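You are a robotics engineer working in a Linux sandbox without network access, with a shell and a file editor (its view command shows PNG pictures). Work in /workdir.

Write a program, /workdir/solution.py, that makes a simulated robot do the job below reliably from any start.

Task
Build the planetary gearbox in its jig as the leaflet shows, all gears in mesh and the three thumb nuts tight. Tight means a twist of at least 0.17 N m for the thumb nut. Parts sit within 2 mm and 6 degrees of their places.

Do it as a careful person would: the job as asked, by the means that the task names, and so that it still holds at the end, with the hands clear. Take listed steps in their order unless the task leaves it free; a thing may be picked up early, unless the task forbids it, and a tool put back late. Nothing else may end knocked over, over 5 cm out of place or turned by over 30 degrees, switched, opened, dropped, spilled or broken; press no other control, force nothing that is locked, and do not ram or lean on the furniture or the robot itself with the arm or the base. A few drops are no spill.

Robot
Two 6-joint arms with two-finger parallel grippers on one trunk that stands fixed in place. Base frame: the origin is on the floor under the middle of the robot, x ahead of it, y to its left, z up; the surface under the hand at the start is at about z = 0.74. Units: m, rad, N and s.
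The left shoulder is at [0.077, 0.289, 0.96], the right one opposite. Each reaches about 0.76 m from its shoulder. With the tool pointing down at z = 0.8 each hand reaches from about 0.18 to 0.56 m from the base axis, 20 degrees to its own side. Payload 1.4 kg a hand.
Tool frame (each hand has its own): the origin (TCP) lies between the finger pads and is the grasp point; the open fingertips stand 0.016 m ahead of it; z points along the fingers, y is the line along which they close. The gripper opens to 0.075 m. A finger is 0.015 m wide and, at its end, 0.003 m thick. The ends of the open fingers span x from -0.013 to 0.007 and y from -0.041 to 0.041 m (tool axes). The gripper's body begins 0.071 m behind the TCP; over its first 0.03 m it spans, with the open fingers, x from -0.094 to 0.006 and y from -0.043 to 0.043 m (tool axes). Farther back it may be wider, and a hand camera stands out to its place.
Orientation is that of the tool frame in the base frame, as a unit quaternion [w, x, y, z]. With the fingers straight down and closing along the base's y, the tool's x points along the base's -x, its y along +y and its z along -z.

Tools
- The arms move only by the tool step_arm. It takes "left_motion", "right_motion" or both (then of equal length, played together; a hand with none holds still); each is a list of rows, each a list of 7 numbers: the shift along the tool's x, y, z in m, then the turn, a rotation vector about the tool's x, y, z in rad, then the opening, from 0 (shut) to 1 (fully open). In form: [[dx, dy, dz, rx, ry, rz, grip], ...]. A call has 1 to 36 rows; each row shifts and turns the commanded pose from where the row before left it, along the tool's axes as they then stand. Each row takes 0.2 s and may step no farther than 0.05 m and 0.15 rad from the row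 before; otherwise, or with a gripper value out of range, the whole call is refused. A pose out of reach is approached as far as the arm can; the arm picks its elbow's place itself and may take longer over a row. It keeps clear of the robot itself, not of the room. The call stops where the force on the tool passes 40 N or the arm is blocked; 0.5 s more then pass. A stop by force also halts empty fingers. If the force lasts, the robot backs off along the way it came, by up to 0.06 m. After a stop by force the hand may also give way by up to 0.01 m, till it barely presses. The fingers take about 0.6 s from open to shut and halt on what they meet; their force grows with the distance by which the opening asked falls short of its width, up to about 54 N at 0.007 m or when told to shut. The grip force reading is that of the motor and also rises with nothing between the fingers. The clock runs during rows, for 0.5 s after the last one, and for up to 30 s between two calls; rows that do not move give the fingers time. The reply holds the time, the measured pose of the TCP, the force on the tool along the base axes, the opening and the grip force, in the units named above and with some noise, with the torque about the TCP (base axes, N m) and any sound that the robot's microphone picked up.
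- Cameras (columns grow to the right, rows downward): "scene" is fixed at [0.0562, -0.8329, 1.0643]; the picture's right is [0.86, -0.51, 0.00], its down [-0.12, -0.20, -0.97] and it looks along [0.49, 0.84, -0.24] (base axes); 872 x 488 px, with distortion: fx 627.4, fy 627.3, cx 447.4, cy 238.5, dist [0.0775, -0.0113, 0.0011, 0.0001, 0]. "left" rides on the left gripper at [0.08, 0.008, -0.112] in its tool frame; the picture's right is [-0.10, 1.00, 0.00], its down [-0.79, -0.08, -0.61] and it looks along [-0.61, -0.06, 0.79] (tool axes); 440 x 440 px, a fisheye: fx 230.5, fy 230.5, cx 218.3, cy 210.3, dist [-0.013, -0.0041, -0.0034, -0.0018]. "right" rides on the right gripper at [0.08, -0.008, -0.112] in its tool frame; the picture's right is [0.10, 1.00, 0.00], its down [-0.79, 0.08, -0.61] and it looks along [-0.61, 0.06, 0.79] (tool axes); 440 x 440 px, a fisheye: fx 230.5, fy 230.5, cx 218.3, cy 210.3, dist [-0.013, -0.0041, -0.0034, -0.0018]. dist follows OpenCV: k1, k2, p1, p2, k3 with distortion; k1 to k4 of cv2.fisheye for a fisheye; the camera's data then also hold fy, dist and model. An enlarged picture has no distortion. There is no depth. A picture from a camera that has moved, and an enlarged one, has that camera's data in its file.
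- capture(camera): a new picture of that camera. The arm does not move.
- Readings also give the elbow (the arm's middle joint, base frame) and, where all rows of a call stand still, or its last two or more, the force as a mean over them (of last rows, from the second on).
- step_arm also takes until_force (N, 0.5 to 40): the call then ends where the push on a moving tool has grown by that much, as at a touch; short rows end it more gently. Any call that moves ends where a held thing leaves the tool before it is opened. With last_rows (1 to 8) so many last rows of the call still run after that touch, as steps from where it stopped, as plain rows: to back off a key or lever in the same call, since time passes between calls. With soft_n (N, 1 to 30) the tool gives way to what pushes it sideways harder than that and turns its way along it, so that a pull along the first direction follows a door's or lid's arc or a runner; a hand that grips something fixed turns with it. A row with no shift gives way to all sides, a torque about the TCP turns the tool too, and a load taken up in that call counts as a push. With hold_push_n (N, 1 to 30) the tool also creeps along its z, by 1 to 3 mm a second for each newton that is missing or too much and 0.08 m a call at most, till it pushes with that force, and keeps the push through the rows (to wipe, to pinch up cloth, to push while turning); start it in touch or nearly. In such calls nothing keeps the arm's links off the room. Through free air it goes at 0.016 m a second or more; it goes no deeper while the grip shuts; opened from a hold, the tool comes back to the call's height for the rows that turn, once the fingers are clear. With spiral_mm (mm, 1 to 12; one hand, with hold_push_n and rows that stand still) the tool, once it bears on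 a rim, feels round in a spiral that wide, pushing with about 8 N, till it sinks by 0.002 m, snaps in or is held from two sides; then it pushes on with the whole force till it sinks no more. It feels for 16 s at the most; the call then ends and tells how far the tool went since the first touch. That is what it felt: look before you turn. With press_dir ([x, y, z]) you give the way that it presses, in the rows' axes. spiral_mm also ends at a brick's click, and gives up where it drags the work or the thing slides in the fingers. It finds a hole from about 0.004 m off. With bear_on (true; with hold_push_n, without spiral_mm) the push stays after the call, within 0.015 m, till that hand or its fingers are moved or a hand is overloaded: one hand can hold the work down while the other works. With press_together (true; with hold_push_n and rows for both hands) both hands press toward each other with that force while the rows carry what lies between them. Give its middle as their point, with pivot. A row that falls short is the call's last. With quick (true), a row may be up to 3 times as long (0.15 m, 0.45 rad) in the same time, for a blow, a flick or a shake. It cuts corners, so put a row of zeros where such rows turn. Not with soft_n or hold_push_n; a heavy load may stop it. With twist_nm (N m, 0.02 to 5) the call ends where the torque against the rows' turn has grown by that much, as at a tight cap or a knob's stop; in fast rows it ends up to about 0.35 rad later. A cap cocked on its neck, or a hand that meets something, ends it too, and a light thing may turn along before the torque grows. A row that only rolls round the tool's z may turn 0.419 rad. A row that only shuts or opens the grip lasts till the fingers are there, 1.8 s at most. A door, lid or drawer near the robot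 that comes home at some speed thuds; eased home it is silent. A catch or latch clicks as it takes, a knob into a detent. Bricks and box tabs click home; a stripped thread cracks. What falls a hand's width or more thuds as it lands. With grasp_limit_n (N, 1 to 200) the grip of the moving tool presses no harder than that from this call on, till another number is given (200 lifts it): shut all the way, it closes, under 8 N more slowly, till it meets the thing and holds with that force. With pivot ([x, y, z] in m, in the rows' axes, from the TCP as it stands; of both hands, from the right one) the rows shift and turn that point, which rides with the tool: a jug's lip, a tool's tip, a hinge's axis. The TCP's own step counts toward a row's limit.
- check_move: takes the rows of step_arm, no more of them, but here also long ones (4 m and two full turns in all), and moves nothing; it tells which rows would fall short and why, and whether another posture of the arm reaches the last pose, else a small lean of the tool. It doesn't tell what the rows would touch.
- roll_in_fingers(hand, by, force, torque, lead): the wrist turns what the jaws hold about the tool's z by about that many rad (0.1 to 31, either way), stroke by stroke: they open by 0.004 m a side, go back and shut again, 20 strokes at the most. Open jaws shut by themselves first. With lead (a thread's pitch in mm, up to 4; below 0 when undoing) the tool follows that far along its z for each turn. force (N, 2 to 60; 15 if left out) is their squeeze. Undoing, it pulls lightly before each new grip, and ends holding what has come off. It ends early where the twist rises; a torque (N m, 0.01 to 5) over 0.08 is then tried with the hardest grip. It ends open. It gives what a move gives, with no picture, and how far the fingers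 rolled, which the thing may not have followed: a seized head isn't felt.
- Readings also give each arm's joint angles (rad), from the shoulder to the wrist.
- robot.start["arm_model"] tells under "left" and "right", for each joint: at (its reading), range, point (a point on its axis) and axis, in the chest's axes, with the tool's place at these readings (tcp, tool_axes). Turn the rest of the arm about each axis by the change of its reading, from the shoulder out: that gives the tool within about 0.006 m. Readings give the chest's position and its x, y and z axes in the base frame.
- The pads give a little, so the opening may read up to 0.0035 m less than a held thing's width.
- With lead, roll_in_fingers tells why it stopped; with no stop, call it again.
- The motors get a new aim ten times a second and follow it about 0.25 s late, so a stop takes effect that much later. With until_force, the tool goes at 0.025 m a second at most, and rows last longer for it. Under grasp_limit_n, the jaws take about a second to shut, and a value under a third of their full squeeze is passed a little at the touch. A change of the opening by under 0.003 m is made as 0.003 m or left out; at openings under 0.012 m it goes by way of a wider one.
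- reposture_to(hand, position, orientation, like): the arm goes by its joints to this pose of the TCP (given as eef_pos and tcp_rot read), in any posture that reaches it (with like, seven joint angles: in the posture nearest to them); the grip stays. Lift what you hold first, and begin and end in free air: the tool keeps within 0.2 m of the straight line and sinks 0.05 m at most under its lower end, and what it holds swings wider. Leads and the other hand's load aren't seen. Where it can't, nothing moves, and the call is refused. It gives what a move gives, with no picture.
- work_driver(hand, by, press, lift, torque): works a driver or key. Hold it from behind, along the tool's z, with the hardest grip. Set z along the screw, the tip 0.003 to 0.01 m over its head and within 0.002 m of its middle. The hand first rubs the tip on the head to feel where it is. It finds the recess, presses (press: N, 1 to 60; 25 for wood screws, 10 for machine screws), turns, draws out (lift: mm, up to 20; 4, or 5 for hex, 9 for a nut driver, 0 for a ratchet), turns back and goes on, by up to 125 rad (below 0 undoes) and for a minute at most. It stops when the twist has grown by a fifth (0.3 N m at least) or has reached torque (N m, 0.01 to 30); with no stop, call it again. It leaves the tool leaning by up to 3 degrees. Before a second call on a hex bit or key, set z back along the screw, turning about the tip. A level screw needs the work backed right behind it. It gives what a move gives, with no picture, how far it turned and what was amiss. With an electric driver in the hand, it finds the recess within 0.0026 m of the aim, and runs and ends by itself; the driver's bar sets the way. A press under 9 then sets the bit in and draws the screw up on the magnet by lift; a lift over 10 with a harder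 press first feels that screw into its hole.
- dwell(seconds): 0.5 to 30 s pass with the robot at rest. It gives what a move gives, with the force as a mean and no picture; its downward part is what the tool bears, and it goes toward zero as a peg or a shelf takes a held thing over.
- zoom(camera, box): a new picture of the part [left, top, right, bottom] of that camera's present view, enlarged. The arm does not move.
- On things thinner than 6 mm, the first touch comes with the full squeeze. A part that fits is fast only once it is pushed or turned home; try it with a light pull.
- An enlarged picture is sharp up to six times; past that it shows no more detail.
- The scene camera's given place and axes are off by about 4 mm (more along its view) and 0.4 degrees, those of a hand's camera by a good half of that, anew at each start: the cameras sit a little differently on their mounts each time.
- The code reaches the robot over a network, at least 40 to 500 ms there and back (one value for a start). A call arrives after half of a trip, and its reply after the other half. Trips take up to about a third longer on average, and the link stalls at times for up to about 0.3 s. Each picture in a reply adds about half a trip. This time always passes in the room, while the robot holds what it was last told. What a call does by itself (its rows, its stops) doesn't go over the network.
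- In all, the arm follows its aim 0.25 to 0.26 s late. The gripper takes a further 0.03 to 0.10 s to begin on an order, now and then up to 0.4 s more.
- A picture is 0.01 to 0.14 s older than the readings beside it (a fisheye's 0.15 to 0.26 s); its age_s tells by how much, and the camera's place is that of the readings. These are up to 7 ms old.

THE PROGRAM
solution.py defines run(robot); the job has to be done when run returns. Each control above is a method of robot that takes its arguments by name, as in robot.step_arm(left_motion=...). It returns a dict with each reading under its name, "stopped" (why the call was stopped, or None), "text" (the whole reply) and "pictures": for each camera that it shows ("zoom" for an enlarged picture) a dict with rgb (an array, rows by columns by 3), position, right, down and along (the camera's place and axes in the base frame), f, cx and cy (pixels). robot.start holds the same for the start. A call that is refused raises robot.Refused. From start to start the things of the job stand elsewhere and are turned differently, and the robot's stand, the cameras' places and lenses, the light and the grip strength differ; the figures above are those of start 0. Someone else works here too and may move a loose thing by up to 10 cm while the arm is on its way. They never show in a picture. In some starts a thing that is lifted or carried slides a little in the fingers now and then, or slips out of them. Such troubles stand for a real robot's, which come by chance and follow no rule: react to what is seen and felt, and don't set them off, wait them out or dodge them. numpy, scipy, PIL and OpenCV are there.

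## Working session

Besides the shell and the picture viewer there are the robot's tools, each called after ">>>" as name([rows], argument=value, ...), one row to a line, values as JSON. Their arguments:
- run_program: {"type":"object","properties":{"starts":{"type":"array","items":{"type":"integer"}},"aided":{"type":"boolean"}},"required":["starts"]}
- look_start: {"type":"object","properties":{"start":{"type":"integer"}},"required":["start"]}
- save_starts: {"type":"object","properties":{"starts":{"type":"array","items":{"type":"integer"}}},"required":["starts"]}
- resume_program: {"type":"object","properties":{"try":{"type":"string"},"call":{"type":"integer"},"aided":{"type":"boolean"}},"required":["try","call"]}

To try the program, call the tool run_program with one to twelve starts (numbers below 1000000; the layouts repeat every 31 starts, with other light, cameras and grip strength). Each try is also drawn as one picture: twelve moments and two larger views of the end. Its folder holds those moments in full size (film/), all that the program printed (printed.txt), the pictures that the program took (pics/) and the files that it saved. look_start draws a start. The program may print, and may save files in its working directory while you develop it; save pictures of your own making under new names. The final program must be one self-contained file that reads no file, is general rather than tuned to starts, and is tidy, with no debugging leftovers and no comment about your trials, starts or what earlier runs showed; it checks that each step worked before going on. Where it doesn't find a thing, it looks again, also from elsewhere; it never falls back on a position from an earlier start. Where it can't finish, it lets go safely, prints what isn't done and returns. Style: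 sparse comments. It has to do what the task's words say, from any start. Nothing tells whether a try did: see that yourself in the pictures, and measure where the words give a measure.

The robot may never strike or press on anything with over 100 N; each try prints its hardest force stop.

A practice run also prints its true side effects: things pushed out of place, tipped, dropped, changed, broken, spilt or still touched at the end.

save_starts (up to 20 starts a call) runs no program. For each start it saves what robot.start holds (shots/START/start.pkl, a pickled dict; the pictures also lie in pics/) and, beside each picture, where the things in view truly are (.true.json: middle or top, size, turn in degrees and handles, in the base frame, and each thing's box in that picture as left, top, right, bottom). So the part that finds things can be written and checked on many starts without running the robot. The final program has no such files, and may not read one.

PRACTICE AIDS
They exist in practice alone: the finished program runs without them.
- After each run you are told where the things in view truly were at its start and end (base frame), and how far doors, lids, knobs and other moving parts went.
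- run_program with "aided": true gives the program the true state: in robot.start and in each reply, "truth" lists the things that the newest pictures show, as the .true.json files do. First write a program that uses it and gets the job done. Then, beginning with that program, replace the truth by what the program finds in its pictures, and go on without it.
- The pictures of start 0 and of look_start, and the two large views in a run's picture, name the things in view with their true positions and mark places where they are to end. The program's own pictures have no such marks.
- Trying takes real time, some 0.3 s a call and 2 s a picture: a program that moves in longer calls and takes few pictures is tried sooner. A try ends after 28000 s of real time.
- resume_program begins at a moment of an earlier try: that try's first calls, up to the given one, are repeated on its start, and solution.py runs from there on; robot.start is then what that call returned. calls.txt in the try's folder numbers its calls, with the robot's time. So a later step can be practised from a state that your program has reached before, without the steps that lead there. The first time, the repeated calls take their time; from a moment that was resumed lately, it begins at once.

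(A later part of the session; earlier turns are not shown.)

>>> run_program(starts=[0,3,5,6,9,11,12,21,23,24,1,4], aided=true)

```text
start 0: the program ran to its end; ended at 1698 s after 1242 calls; force stops 0; side effects: gb base tipped; gb base was pushed out of place; picture: runs/022_start0/film.png
truly, at the start (base frame, m): output bearing middle [0.363, -0.307, 0.758], turned -96.0 degrees; output carrier middle [0.615, -0.1, 0.772], turned 86.0 degrees; middle carrier middle [0.48, -0.227, 0.77], turned -110.0 degrees; middle sun gear middle [0.373, 0.047, 0.768], turned 140.0 degrees; input sun gear middle [0.388, -0.019, 0.77], turned 109.0 degrees; planet gear middle [0.445, 0.346, 0.746], turned -27.0 degrees; planet gear middle [0.505, 0.306, 0.76], turned 88.0 degrees; planet gear middle [0.397, 0.248, 0.76], turned 176.0 degrees; planet gear middle [0.384, 0.31, 0.76], turned 31.0 degrees; planet gear middle [0.454, 0.265, 0.76], turned 156.0 degrees; planet gear middle [0.435, 0.132, 0.76], turned 73.0 degrees; ring gear middle [0.61, 0.285, 0.764], turned 135.0 degrees; ring gear middle [0.556, 0.119, 0.764], turned -94.0 degrees; gearbox spider middle [0.563, -0.308, 0.767], turned -82.0 degrees; hand crank middle [0.409, -0.158, 0.768], turned 48.0 degrees; thumb nut middle [0.369, -0.39, 0.75], turned 114.0 degrees
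truly, at the end (base frame, m): output bearing middle [0.536, 0.016, 0.812], turned 63.0 degrees; middle carrier middle [0.507, 0.017, 0.804], turned -106.0 degrees; middle sun gear middle [0.515, 0.014, 0.803], turned 74.0 degrees; input sun gear middle [0.497, 0.012, 0.796], turned 81.0 degrees; planet gear middle [0.513, 0.019, 0.777], turned -133.0 degrees; planet gear middle [0.516, -0.002, 0.822], turned 93.0 degrees; planet gear middle [0.497, 0.029, 0.814], turned -88.0 degrees; planet gear middle [0.518, 0.037, 0.81], turned 124.0 degrees; planet gear middle [0.504, -0.011, 0.805], turned 117.0 degrees; planet gear middle [0.531, 0.007, 0.785], turned 166.0 degrees; ring gear middle [0.509, 0.02, 0.797], turned 128.0 degrees; ring gear middle [0.523, 0.014, 0.815], turned -85.0 degrees; gearbox spider middle [0.498, 0.023, 0.79], turned 128.0 degrees; hand crank middle [0.446, -0.116, 0.768], turned 47.0 degrees; thumb nut middle [0.493, 0.057, 0.768], turned -66.0 degrees; thumb nut middle [0.501, -0.033, 0.768], turned -139.0 degrees
Stopped: the thumb nut is not where it was thought to be. Not done: thumb nut, crank.

start 3: the program ran to its end; ended at 1614 s after 1067 calls; force stops 0; side effects: none; picture: runs/022_start3/film.png
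truly, at the start (base frame, m): output bearing middle [0.381, -0.203, 0.758], turned -110.0 degrees; output carrier middle [0.596, -0.199, 0.772], turned 76.0 degrees; middle carrier middle [0.48, -0.277, 0.77], turned -110.0 degrees; middle sun gear middle [0.339, -0.301, 0.759], turned -127.0 degrees; input sun gear middle [0.374, -0.023, 0.77], turned 175.0 degrees; planet gear middle [0.53, 0.292, 0.746], turned -82.0 degrees; planet gear middle [0.402, 0.237, 0.76], turned -93.0 degrees; planet gear middle [0.441, 0.037, 0.76], turned 98.0 degrees; planet gear middle [0.347, 0.243, 0.754], turned 59.0 degrees; planet gear middle [0.347, 0.027, 0.754], turned 156.0 degrees; planet gear middle [0.428, 0.106, 0.76], turned 124.0 degrees; ring gear middle [0.556, 0.206, 0.764], turned -84.0 degrees; ring gear middle [0.556, 0.069, 0.764], turned -94.0 degrees; gearbox spider middle [0.563, -0.358, 0.767], turned -82.0 degrees; hand crank middle [0.473, -0.386, 0.768], turned -85.0 degrees; thumb nut middle [0.358, -0.106, 0.761], turned -8.0 degrees
truly, at the end (base frame, m): output bearing middle [0.491, -0.08, 0.776], turned -49.0 degrees; output carrier middle [0.485, -0.08, 0.778], turned 88.0 degrees; middle carrier middle [0.495, -0.076, 0.806], turned -42.0 degrees; middle sun gear middle [0.491, -0.08, 0.799], turned 139.0 degrees; input sun gear middle [0.491, -0.08, 0.819], turned -167.0 degrees; planet gear middle [0.467, -0.076, 0.809], turned -51.0 degrees; planet gear middle [0.507, -0.063, 0.809], turned -112.0 degrees; planet gear middle [0.467, -0.079, 0.791], turned 50.0 degrees; planet gear middle [0.498, -0.103, 0.809], turned -53.0 degrees; planet gear middle [0.502, -0.102, 0.791], turned -71.0 degrees; planet gear middle [0.504, -0.06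, 0.791], turned 112.0 degrees; ring gear middle [0.498, -0.08, 0.788], turned -90.0 degrees; ring gear middle [0.498, -0.08, 0.807], turned -90.0 degrees; gearbox spider middle [0.484, -0.069, 0.82], turned 30.0 degrees; hand crank middle [0.503, -0.077, 0.839], turned 13.0 degrees; thumb nut middle [0.464, -0.125, 0.83], turned -51.0 degrees
The gearbox is built and its thumb nuts are tight.

start 5: the program ran to its end; ended at 541 s after 422 calls; force stops 0; side effects: none; picture: runs/022_start5/film.png
truly, at the start (base frame, m): output bearing middle [0.469, -0.159, 0.758], turned 144.0 degrees; output carrier middle [0.685, -0.109, 0.772], turned 34.0 degrees; middle carrier middle [0.58, -0.177, 0.77], turned -110.0 degrees; middle sun gear middle [0.418, -0.28, 0.75], turned -158.0 degrees; input sun gear middle [0.486, 0.08, 0.77], turned -121.0 degrees; planet gear middle [0.448, 0.235, 0.754], turned -28.0 degrees; planet gear middle [0.553, 0.166, 0.76], turned -86.0 degrees; planet gear middle [0.597, 0.366, 0.76], turned -101.0 degrees; planet gear middle [0.52, 0.275, 0.76], turned -23.0 degrees; planet gear middle [0.524, 0.393, 0.746], turned 166.0 degrees; planet gear middle [0.466, 0.377, 0.754], turned 90.0 degrees; ring gear middle [0.723, 0.301, 0.764], turned -174.0 degrees; ring gear middle [0.656, 0.169, 0.764], turned -94.0 degrees; gearbox spider middle [0.663, -0.258, 0.767], turned -82.0 degrees; hand crank middle [0.535, -0.295, 0.768], turned 116.0 degrees; thumb nut middle [0.462, 0.015, 0.761], turned -59.0 degrees
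truly, at the end (base frame, m): output bearing middle [0.59, 0.02, 0.776], turned 163.0 degrees; output carrier middle [0.584, 0.022, 0.778], turned 70.0 degrees; middle carrier middle [0.595, 0.021, 0.806], turned -80.0 degrees; middle sun gear middle [0.59, 0.02, 0.799], turned 159.0 degrees; input sun gear middle [0.664, -0.097, 0.765], turned -172.0 degrees; planet gear middle [0.447, 0.235, 0.754], turned -25.0 degrees; planet gear middle [0.553, 0.166, 0.76], turned -86.0 degrees; planet gear middle [0.597, 0.366, 0.76], turned -101.0 degrees; planet gear middle [0.608, 0.035, 0.791], turned -64.0 degrees; planet gear middle [0.567, 0.028, 0.791], turned -154.0 degrees; planet gear middle [0.594, -0.004, 0.791], turned -38.0 degrees; ring gear middle [0.673, 0.125, 0.77], turned 49.0 degrees; ring gear middle [0.597, 0.019, 0.788], turned -90.0 degrees; gearbox spider middle [0.663, -0.258, 0.767], turned -82.0 degrees; hand crank middle [0.535, -0.295, 0.768], turned 116.0 degrees; thumb nut middle [0.462, 0.015, 0.761], turned -59.0 degrees
Stopped: the input sun is not where it was thought to be. Not done: input sun, planet, planet, planet, ring, spider, thumb nut, thumb nut, thumb nut, crank.

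start 6: the program ran to its end; ended at 1719 s after 1269 calls; force stops 0; side effects: none; picture: runs/022_start6/film.png
truly, at the start (base frame, m): output bearing middle [0.476, -0.043, 0.758], turned 105.0 degrees; output carrier middle [0.7, -0.1, 0.772], turned 163.0 degrees; middle carrier middle [0.58, -0.327, 0.77], turned -110.0 degrees; middle sun gear middle [0.498, -0.255, 0.768], turned -83.0 degrees; input sun gear middle [0.495, -0.312, 0.77], turned -99.0 degrees; planet gear middle [0.541, -0.004, 0.76], turned -84.0 degrees; planet gear middle [0.548, 0.108, 0.76], turned -79.0 degrees; planet gear middle [0.447, 0.144, 0.754], turned 155.0 degrees; planet gear middle [0.448, 0.245, 0.746], turned 134.0 degrees; planet gear middle [0.491, -0.097, 0.76], turned 110.0 degrees; planet gear middle [0.515, 0.216, 0.76], turned -75.0 degrees; ring gear middle [0.69, 0.187, 0.764], turned -8.0 degrees; ring gear middle [0.634, 0.008, 0.764], turned 89.0 degrees; gearbox spider middle [0.663, -0.408, 0.767], turned -82.0 degrees; hand crank middle [0.569, -0.425, 0.768], turned 58.0 degrees; thumb nut middle [0.445, -0.399, 0.75], turned -70.0 degrees
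truly, at the end (base frame, m): output bearing middle [0.589, -0.13, 0.776], turned 128.0 degrees; output carrier middle [0.586, -0.134, 0.778], turned 147.0 degrees; middle carrier middle [0.595, -0.131, 0.806], turned -100.0 degrees; middle sun gear middle [0.589, -0.13, 0.799], turned 19.0 degrees; input sun gear middle [0.589, -0.13, 0.819], turned -130.0 degrees; planet gear middle [0.613, -0.131, 0.791], turned -100.0 degrees; planet gear middle [0.574, -0.148, 0.809], turned -55.0 degrees; planet gear middle [0.578, -0.108, 0.791], turned -38.0 degrees; planet gear middle [0.612, -0.134, 0.809], turned 95.0 degrees; planet gear middle [0.576, -0.15, 0.791], turned 110.0 degrees; planet gear middle [0.581, -0.107, 0.809], turned -55.0 degrees; ring gear middle [0.596, -0.13, 0.807], turned -90.0 degrees; ring gear middle [0.585, -0.137, 0.788], turned 150.0 degrees; gearbox spider middle [0.582, -0.119, 0.82], turned 30.0 degrees; hand crank middle [0.602, -0.132, 0.839], turned -10.0 degrees; thumb nut middle [0.641, -0.13, 0.83], turned 24.0 degrees
The gearbox is built and its thumb nuts are tight.

start 9: the program ran to its end; ended at 1735 s after 1330 calls; force stops 0; side effects: none; picture: runs/022_start9/film.png
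truly, at the start (base frame, m): output bearing middle [0.457, -0.013, 0.758], turned 126.0 degrees; output carrier middle [0.692, -0.188, 0.766], turned -6.0 degrees; middle carrier middle [0.58, -0.277, 0.77], turned -110.0 degrees; middle sun gear middle [0.439, -0.353, 0.759], turned -161.0 degrees; input sun gear middle [0.605, -0.194, 0.77], turned 108.0 degrees; planet gear middle [0.56, 0.28, 0.753], turned 163.0 degrees; planet gear middle [0.486, -0.07, 0.76], turned 162.0 degrees; planet gear middle [0.52, 0.177, 0.76], turned -64.0 degrees; planet gear middle [0.492, 0.238, 0.76], turned -83.0 degrees; planet gear middle [0.566, 0.022, 0.76], turned -68.0 degrees; planet gear middle [0.517, 0.07, 0.76], turned 121.0 degrees; ring gear middle [0.663, 0.28, 0.762], turned 153.0 degrees; ring gear middle [0.681, 0.062, 0.764], turned -169.0 degrees; gearbox spider middle [0.663, -0.358, 0.767], turned -82.0 degrees; hand crank middle [0.527, -0.45, 0.762], turned 90.0 degrees; thumb nut middle [0.445, -0.313, 0.75], turned 103.0 degrees
truly, at the end (base frame, m): output bearing middle [0.591, -0.081, 0.776], turned 174.0 degrees; middle carrier middle [0.596, -0.078, 0.806], turned -58.0 degrees; middle sun gear middle [0.591, -0.081, 0.799], turned 180.0 degrees; input sun gear middle [0.591, -0.081, 0.819], turned 129.0 degrees; planet gear middle [0.597, -0.104, 0.791], turned 14.0 degrees; planet gear middle [0.568, -0.075, 0.791], turned 135.0 degrees; planet gear middle [0.592, -0.105, 0.809], turned -51.0 degrees; planet gear middle [0.569, -0.069, 0.809], turned -82.0 degrees; planet gear middle [0.611, -0.068, 0.809], turned -81.0 degrees; planet gear middle [0.608, -0.064, 0.791], turned 105.0 degrees; ring gear middle [0.587, -0.088, 0.788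], turned 150.0 degrees; ring gear middle [0.587, -0.088, 0.807], turned 150.0 degrees; gearbox spider middle [0.584, -0.07, 0.82], turned 30.0 degrees; hand crank middle [0.578, -0.083, 0.839], turned -171.0 degrees; thumb nut middle [0.643, -0.081, 0.83], turned 24.0 degrees; thumb nut middle [0.564, -0.125, 0.83], turned -23.0 degrees
The gearbox is built and its thumb nuts are tight.

start 11: the program ran to its end; ended at 1741 s after 1079 calls; force stops 0; side effects: none; picture: runs/022_start11/film.png
truly, at the start (base frame, m): output bearing middle [0.428, 0.035, 0.758], turned 22.0 degrees; output carrier middle [0.626, -0.14, 0.772], turned 31.0 degrees; middle carrier middle [0.53, -0.227, 0.77], turned -110.0 degrees; middle sun gear middle [0.367, -0.127, 0.75], turned 22.0 degrees; input sun gear middle [0.544, -0.135, 0.77], turned -106.0 degrees; planet gear middle [0.51, 0.311, 0.76], turned -87.0 degrees; planet gear middle [0.55, 0.209, 0.76], turned -43.0 degrees; planet gear middle [0.421, 0.085, 0.76], turned -68.0 degrees; planet gear middle [0.398, 0.156, 0.754], turned -62.0 degrees; planet gear middle [0.43, -0.037, 0.76], turned -172.0 degrees; planet gear middle [0.408, 0.315, 0.76], turned -135.0 degrees; ring gear middle [0.667, 0.335, 0.758], turned -79.0 degrees; ring gear middle [0.606, 0.119, 0.764], turned -94.0 degrees; gearbox spider middle [0.613, -0.308, 0.767], turned -82.0 degrees; hand crank middle [0.512, -0.353, 0.768], turned -35.0 degrees; thumb nut middle [0.395, -0.24, 0.75], turned -56.0 degrees
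truly, at the end (base frame, m): middle carrier middle [0.544, -0.026, 0.806], turned -34.0 degrees; middle sun gear middle [0.54, -0.031, 0.799], turned 28.0 degrees; input sun gear middle [0.54, -0.031, 0.819], turned -75.0 degrees; planet gear middle [0.551, -0.052, 0.809], turned 171.0 degrees; planet gear middle [0.528, -0.01, 0.791], turned -76.0 degrees; planet gear middle [0.564, -0.031, 0.791], turned -105.0 degrees; planet gear middle [0.554, -0.011, 0.809], turned -159.0 degrees; planet gear middle [0.528, -0.051, 0.791], turned -134.0 degrees; planet gear middle [0.517, -0.029, 0.809], turned -98.0 degrees; ring gear middle [0.548, -0.031, 0.807], turned -90.0 degrees; ring gear middle [0.548, -0.031, 0.788], turned -90.0 degrees; gearbox spider middle [0.534, -0.02, 0.82], turned 30.0 degrees; hand crank middle [0.55, -0.022, 0.839], turned 45.0 degrees; thumb nut middle [0.515, 0.015, 0.83], turned 21.0 degrees; thumb nut middle [0.514, -0.075, 0.83], turned 76.0 degrees; thumb nut middle [0.592, -0.031, 0.83], turned 101.0 degrees
The gearbox is built and its thumb nuts are tight.

start 12: the program ran to its end; ended at 1316 s after 1012 calls; force stops 0; side effects: none; picture: runs/022_start12/film.png
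truly, at the start (base frame, m): output bearing middle [0.356, 0.007, 0.758], turned -28.0 degrees; output carrier middle [0.616, -0.007, 0.772], turned -77.0 degrees; middle carrier middle [0.48, -0.177, 0.77], turned -110.0 degrees; middle sun gear middle [0.453, -0.256, 0.768], turned 168.0 degrees; input sun gear middle [0.312, -0.286, 0.751], turned 145.0 degrees; planet gear middle [0.465, 0.331, 0.76], turned -40.0 degrees; planet gear middle [0.459, 0.255, 0.76], turned 55.0 degrees; planet gear middle [0.435, 0.149, 0.76], turned -157.0 degrees; planet gear middle [0.352, 0.393, 0.746], turned 136.0 degrees; planet gear middle [0.378, 0.168, 0.76], turned 137.0 degrees; planet gear middle [0.582, 0.397, 0.746], turned 11.0 degrees; ring gear middle [0.556, 0.306, 0.764], turned -84.0 degrees; ring gear middle [0.556, 0.169, 0.764], turned -94.0 degrees; gearbox spider middle [0.563, -0.258, 0.767], turned -82.0 degrees; hand crank middle [0.471, -0.349, 0.761], turned -143.0 degrees; thumb nut middle [0.364, -0.208, 0.761], turned 164.0 degrees
truly, at the end (base frame, m): output bearing middle [0.49, 0.02, 0.776], turned -34.0 degrees; output carrier middle [0.495, 0.023, 0.778], turned -53.0 degrees; middle carrier middle [0.493, 0.024, 0.806], turned -31.0 degrees; middle sun gear middle [0.49, 0.02, 0.799], turned -151.0 degrees; input sun gear middle [0.417, -0.153, 0.765], turned 36.0 degrees; planet gear middle [0.465, 0.331, 0.76], turned -40.0 degrees; planet gear middle [0.468, 0.029, 0.791], turned 30.0 degrees; planet gear middle [0.433, 0.145, 0.76], turned -155.0 degrees; planet gear middle [0.352, 0.393, 0.746], turned 136.0 degrees; planet gear middle [0.509, 0.034, 0.791], turned 63.0 degrees; planet gear middle [0.493, -0.004, 0.791],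 turned -59.0 degrees; ring gear middle [0.498, 0.02, 0.788], turned -90.0 degrees; ring gear middle [0.556, 0.169, 0.764], turned -94.0 degrees; gearbox spider middle [0.563, -0.258, 0.767], turned -82.0 degrees; hand crank middle [0.481, -0.368, 0.749], turned -156.0 degrees; thumb nut middle [0.364, -0.208, 0.761], turned 164.0 degrees
Stopped: the input sun cannot be got hold of the right way. Not done: input sun, planet, planet, planet, ring, spider, thumb nut, thumb nut, thumb nut, crank.

start 21: the program ran to its end; ended at 1367 s after 965 calls; force stops 0; side effects: none; picture: runs/022_start21/film.png
truly, at the start (base frame, m): output bearing middle [0.497, -0.495, 0.744], turned 63.0 degrees; output carrier middle [0.653, -0.212, 0.772], turned 108.0 degrees; middle carrier middle [0.53, -0.327, 0.77], turned -110.0 degrees; middle sun gear middle [0.488, 0.033, 0.768], turned 168.0 degrees; input sun gear middle [0.446, -0.219, 0.77], turned -143.0 degrees; planet gear middle [0.443, 0.239, 0.746], turned -131.0 degrees; planet gear middle [0.508, 0.105, 0.76], turned 96.0 degrees; planet gear middle [0.408, 0.04, 0.76], turned -86.0 degrees; planet gear middle [0.559, 0.121, 0.76], turned 27.0 degrees; planet gear middle [0.427, -0.158, 0.76], turned -109.0 degrees; planet gear middle [0.392, -0.054, 0.753], turned 91.0 degrees; ring gear middle [0.554, 0.224, 0.764], turned -17.0 degrees; ring gear middle [0.606, 0.019, 0.764], turned -94.0 degrees; gearbox spider middle [0.613, -0.408, 0.767], turned -82.0 degrees; hand crank middle [0.515, -0.438, 0.768], turned 55.0 degrees; thumb nut middle [0.436, -0.489, 0.752], turned 117.0 degrees
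truly, at the end (base frame, m): 
Stopped: the thumb nut is not where it was thought to be. Not done: thumb nut, crank.

start 23: the program ran to its end; ended at 1850 s after 1219 calls; force stops 1, the hardest at 47 N; side effects: none; picture: runs/022_start23/film.png
truly, at the start (base frame, m): output bearing middle [0.543, -0.295, 0.758], turned 46.0 degrees; output carrier middle [0.668, -0.179, 0.774], turned -78.0 degrees; middle carrier middle [0.58, -0.227, 0.77], turned -110.0 degrees; middle sun gear middle [0.488, -0.316, 0.768], turned 65.0 degrees; input sun gear middle [0.447, -0.403, 0.756], turned 177.0 degrees; planet gear middle [0.463, 0.24, 0.76], turned -2.0 degrees; planet gear middle [0.531, 0.07, 0.76], turned 139.0 degrees; planet gear middle [0.485, 0.146, 0.76], turned -95.0 degrees; planet gear middle [0.472, 0.059, 0.76], turned -165.0 degrees; planet gear middle [0.476, 0.35, 0.746], turned -96.0 degrees; planet gear middle [0.527, 0.318, 0.76], turned -9.0 degrees; ring gear middle [0.666, 0.27, 0.764], turned 39.0 degrees; ring gear middle [0.656, 0.119, 0.764], turned -94.0 degrees; gearbox spider middle [0.663, -0.308, 0.767], turned -82.0 degrees; hand crank middle [0.483, -0.099, 0.768], turned -115.0 degrees; thumb nut middle [0.521, -0.406, 0.747], turned 22.0 degrees
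truly, at the end (base frame, m): output bearing middle [0.591, -0.032, 0.776], turned 101.0 degrees; output carrier middle [0.596, -0.028, 0.778], turned -50.0 degrees; middle carrier middle [0.596, -0.029, 0.806], turned -51.0 degrees; middle sun gear middle [0.591, -0.032, 0.799], turned 69.0 degrees; input sun gear middle [0.591, -0.032, 0.819], turned 158.0 degrees; planet gear middle [0.61, -0.017, 0.809], turned -6.0 degrees; planet gear middle [0.61, -0.017, 0.791], turned 145.0 degrees; planet gear middle [0.569, -0.024, 0.809], turned -126.0 degrees; planet gear middle [0.569, -0.024, 0.791], turned 144.0 degrees; planet gear middle [0.595, -0.056, 0.809], turned 174.0 degrees; planet gear middle [0.595, -0.056, 0.791], turned -4.0 degrees; ring gear middle [0.587, -0.025, 0.788], turned 30.0 degrees; ring gear middle [0.599, -0.032, 0.807], turned -90.0 degrees; gearbox spider middle [0.585, -0.021, 0.82], turned 30.0 degrees; hand crank middle [0.581, -0.04, 0.839], turned -141.0 degrees; thumb nut middle [0.565, -0.077, 0.83], turned 16.0 degrees
The gearbox is built and its thumb nuts are tight.

start 24: the program ran to its end; ended at 4327 s after 2947 calls; force stops 0; side effects: gb base was pushed out of place; picture: runs/022_start24/film.png
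truly, at the start (base frame, m): output bearing middle [0.398, -0.104, 0.752], turned -80.0 degrees; output carrier middle [0.639, -0.163, 0.773], turned 104.0 degrees; middle carrier middle [0.53, -0.227, 0.77], turned -110.0 degrees; middle sun gear middle [0.439, -0.28, 0.768], turned 80.0 degrees; input sun gear middle [0.354, -0.214, 0.751], turned 73.0 degrees; planet gear middle [0.433, 0.308, 0.76], turned -175.0 degrees; planet gear middle [0.394, 0.203, 0.753], turned -90.0 degrees; planet gear middle [0.415, 0.02, 0.76], turned 143.0 degrees; planet gear middle [0.408, 0.256, 0.76], turned 74.0 degrees; planet gear middle [0.496, 0.339, 0.746], turned -20.0 degrees; planet gear middle [0.393, 0.135, 0.752], turned 53.0 degrees; ring gear middle [0.681, 0.267, 0.763], turned 36.0 degrees; ring gear middle [0.61, 0.128, 0.764], turned 0.0 degrees; gearbox spider middle [0.613, -0.308, 0.767], turned -82.0 degrees; hand crank middle [0.499, -0.329, 0.768], turned 31.0 degrees; thumb nut middle [0.542, -0.406, 0.747], turned 117.0 degrees
truly, at the end (base frame, m): output bearing middle [0.485, 0.118, 0.776], turned 98.0 degrees; output carrier middle [0.48, 0.117, 0.778], turned 96.0 degrees; middle carrier middle [0.472, 0.122, 0.815], turned -107.0 degrees; middle sun gear middle [0.486, 0.118, 0.799], turned 2.0 degrees; input sun gear middle [0.458, 0.125, 0.814], turned 123.0 degrees; planet gear middle [0.461, 0.147, 0.81], turned -110.0 degrees; planet gear middle [0.449, 0.107, 0.81], turned 75.0 degrees; planet gear middle [0.462, 0.115, 0.791], turned 146.0 degrees; planet gear middle [0.486, 0.118, 0.825], turned 2.0 degrees; planet gear middle [0.495, 0.14, 0.791], turned -151.0 degrees; planet gear middle [0.5, 0.099, 0.791], turned -126.0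 degrees; ring gear middle [0.479, 0.114, 0.827], turned 128.0 degrees; ring gear middle [0.492, 0.115, 0.788], turned -112.0 degrees; gearbox spider middle [0.614, -0.31, 0.767], turned -82.0 degrees; hand crank middle [0.5, -0.331, 0.768], turned 31.0 degrees; thumb nut middle [0.542, -0.406, 0.747], turned 117.0 degrees
Stopped: the ring is not to be found. Not done: ring, spider, thumb nut, thumb nut, thumb nut, crank.

start 1: the program ran to its end; ended at 1782 s after 1012 calls; force stops 0; side effects: none; picture: runs/022_start1/film.png
truly, at the start (base frame, m): output bearing middle [0.399, 0.183, 0.758], turned 103.0 degrees; output carrier middle [0.54, -0.098, 0.772], turned 14.0 degrees; middle carrier middle [0.48, -0.177, 0.77], turned -110.0 degrees; middle sun gear middle [0.335, -0.103, 0.753], turned 88.0 degrees; input sun gear middle [0.39, -0.193, 0.77], turned 73.0 degrees; planet gear middle [0.472, 0.384, 0.746], turned -56.0 degrees; planet gear middle [0.448, 0.258, 0.76], turned -79.0 degrees; planet gear middle [0.441, 0.13, 0.76], turned 105.0 degrees; planet gear middle [0.458, 0.201, 0.76], turned 20.0 degrees; planet gear middle [0.37, 0.254, 0.76], turned -5.0 degrees; planet gear middle [0.406, 0.353, 0.76], turned 90.0 degrees; ring gear middle [0.572, 0.378, 0.762], turned 94.0 degrees; ring gear middle [0.556, 0.169, 0.764], turned -94.0 degrees; gearbox spider middle [0.563, -0.258, 0.767], turned -82.0 degrees; hand crank middle [0.367, 0.036, 0.768], turned 161.0 degrees; thumb nut middle [0.444, -0.287, 0.761], turned -70.0 degrees
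truly, at the end (base frame, m): output bearing middle [0.49, 0.018, 0.776], turned 60.0 degrees; output carrier middle [0.487, 0.022, 0.778], turned 39.0 degrees; middle carrier middle [0.495, 0.021, 0.806], turned -55.0 degrees; middle sun gear middle [0.49, 0.018, 0.799], turned -55.0 degrees; input sun gear middle [0.49, 0.018, 0.819], turned -37.0 degrees; planet gear middle [0.492, -0.006, 0.809], turned 153.0 degrees; planet gear middle [0.468, 0.028, 0.809], turned -88.0 degrees; planet gear middle [0.51, 0.032, 0.809], turned -178.0 degrees; planet gear middle [0.514, 0.022, 0.791], turned 26.0 degrees; planet gear middle [0.482, -0.005, 0.791], turned -4.0 degrees; planet gear middle [0.475, 0.036, 0.791], turned 85.0 degrees; ring gear middle [0.486, 0.025, 0.788], turned 30.0 degrees; ring gear middle [0.498, 0.018, 0.807], turned -90.0 degrees; gearbox spider middle [0.484, 0.029, 0.82], turned 30.0 degrees; hand crank middle [0.478, 0.013, 0.839], turned -159.0 degrees; thumb nut middle [0.464, -0.027, 0.83], turned -106.0 degrees
The gearbox is built and its thumb nuts are tight.

start 4: the program ran to its end; ended at 2144 s after 1359 calls; force stops 5, the hardest at 47 N; side effects: gb base was pushed out of place; picture: runs/022_start4/film.png
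truly, at the start (base frame, m): output bearing middle [0.456, 0.102, 0.758], turned 152.0 degrees; output carrier middle [0.601, -0.152, 0.772], turned 65.0 degrees; middle carrier middle [0.48, -0.277, 0.77], turned -110.0 degrees; middle sun gear middle [0.376, -0.161, 0.768], turned 25.0 degrees; input sun gear middle [0.389, -0.476, 0.751], turned 177.0 degrees; planet gear middle [0.375, -0.096, 0.76], turned 56.0 degrees; planet gear middle [0.513, 0.196, 0.76], turned -85.0 degrees; planet gear middle [0.436, 0.024, 0.76], turned -117.0 degrees; planet gear middle [0.382, 0.258, 0.76], turned 19.0 degrees; planet gear middle [0.326, 0.03, 0.746], turned 163.0 degrees; planet gear middle [0.49, 0.278, 0.753], turned -112.0 degrees; ring gear middle [0.612, 0.212, 0.764], turned 156.0 degrees; ring gear middle [0.556, 0.069, 0.764], turned -94.0 degrees; gearbox spider middle [0.563, -0.358, 0.767], turned -82.0 degrees; hand crank middle [0.526, -0.452, 0.754], turned -166.0 degrees; thumb nut middle [0.467, -0.426, 0.761], turned -60.0 degrees
truly, at the end (base frame, m): output bearing middle [0.45, 0.064, 0.776], turned -135.0 degrees; output carrier middle [0.445, 0.062, 0.778], turned 115.0 degrees; middle carrier middle [0.451, 0.07, 0.806], turned -5.0 degrees; middle sun gear middle [0.45, 0.064, 0.799], turned 54.0 degrees; input sun gear middle [0.45, 0.064, 0.819], turned -35.0 degrees; planet gear middle [0.47, 0.051, 0.791], turned 9.0 degrees; planet gear middle [0.47, 0.05, 0.809], turned -109.0 degrees; planet gear middle [0.428, 0.054, 0.791], turned -78.0 degrees; planet gear middle [0.452, 0.088, 0.809], turned 70.0 degrees; planet gear middle [0.452, 0.088, 0.791], turned -169.0 degrees; planet gear middle [0.429, 0.054, 0.809], turned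 -171.0 degrees; ring gear middle [0.452, 0.057, 0.807], turned -165.0 degrees; ring gear middle [0.455, 0.069, 0.788], turned -45.0 degrees; gearbox spider middle [0.437, 0.067, 0.82], turned 75.0 degrees; hand crank middle [0.526, -0.452, 0.754], turned -166.0 degrees; thumb nut middle [0.464, 0.014, 0.83], turned -4.0 degrees
Stopped: the thumb nut is not where it was thought to be. Not done: thumb nut, crank.
```

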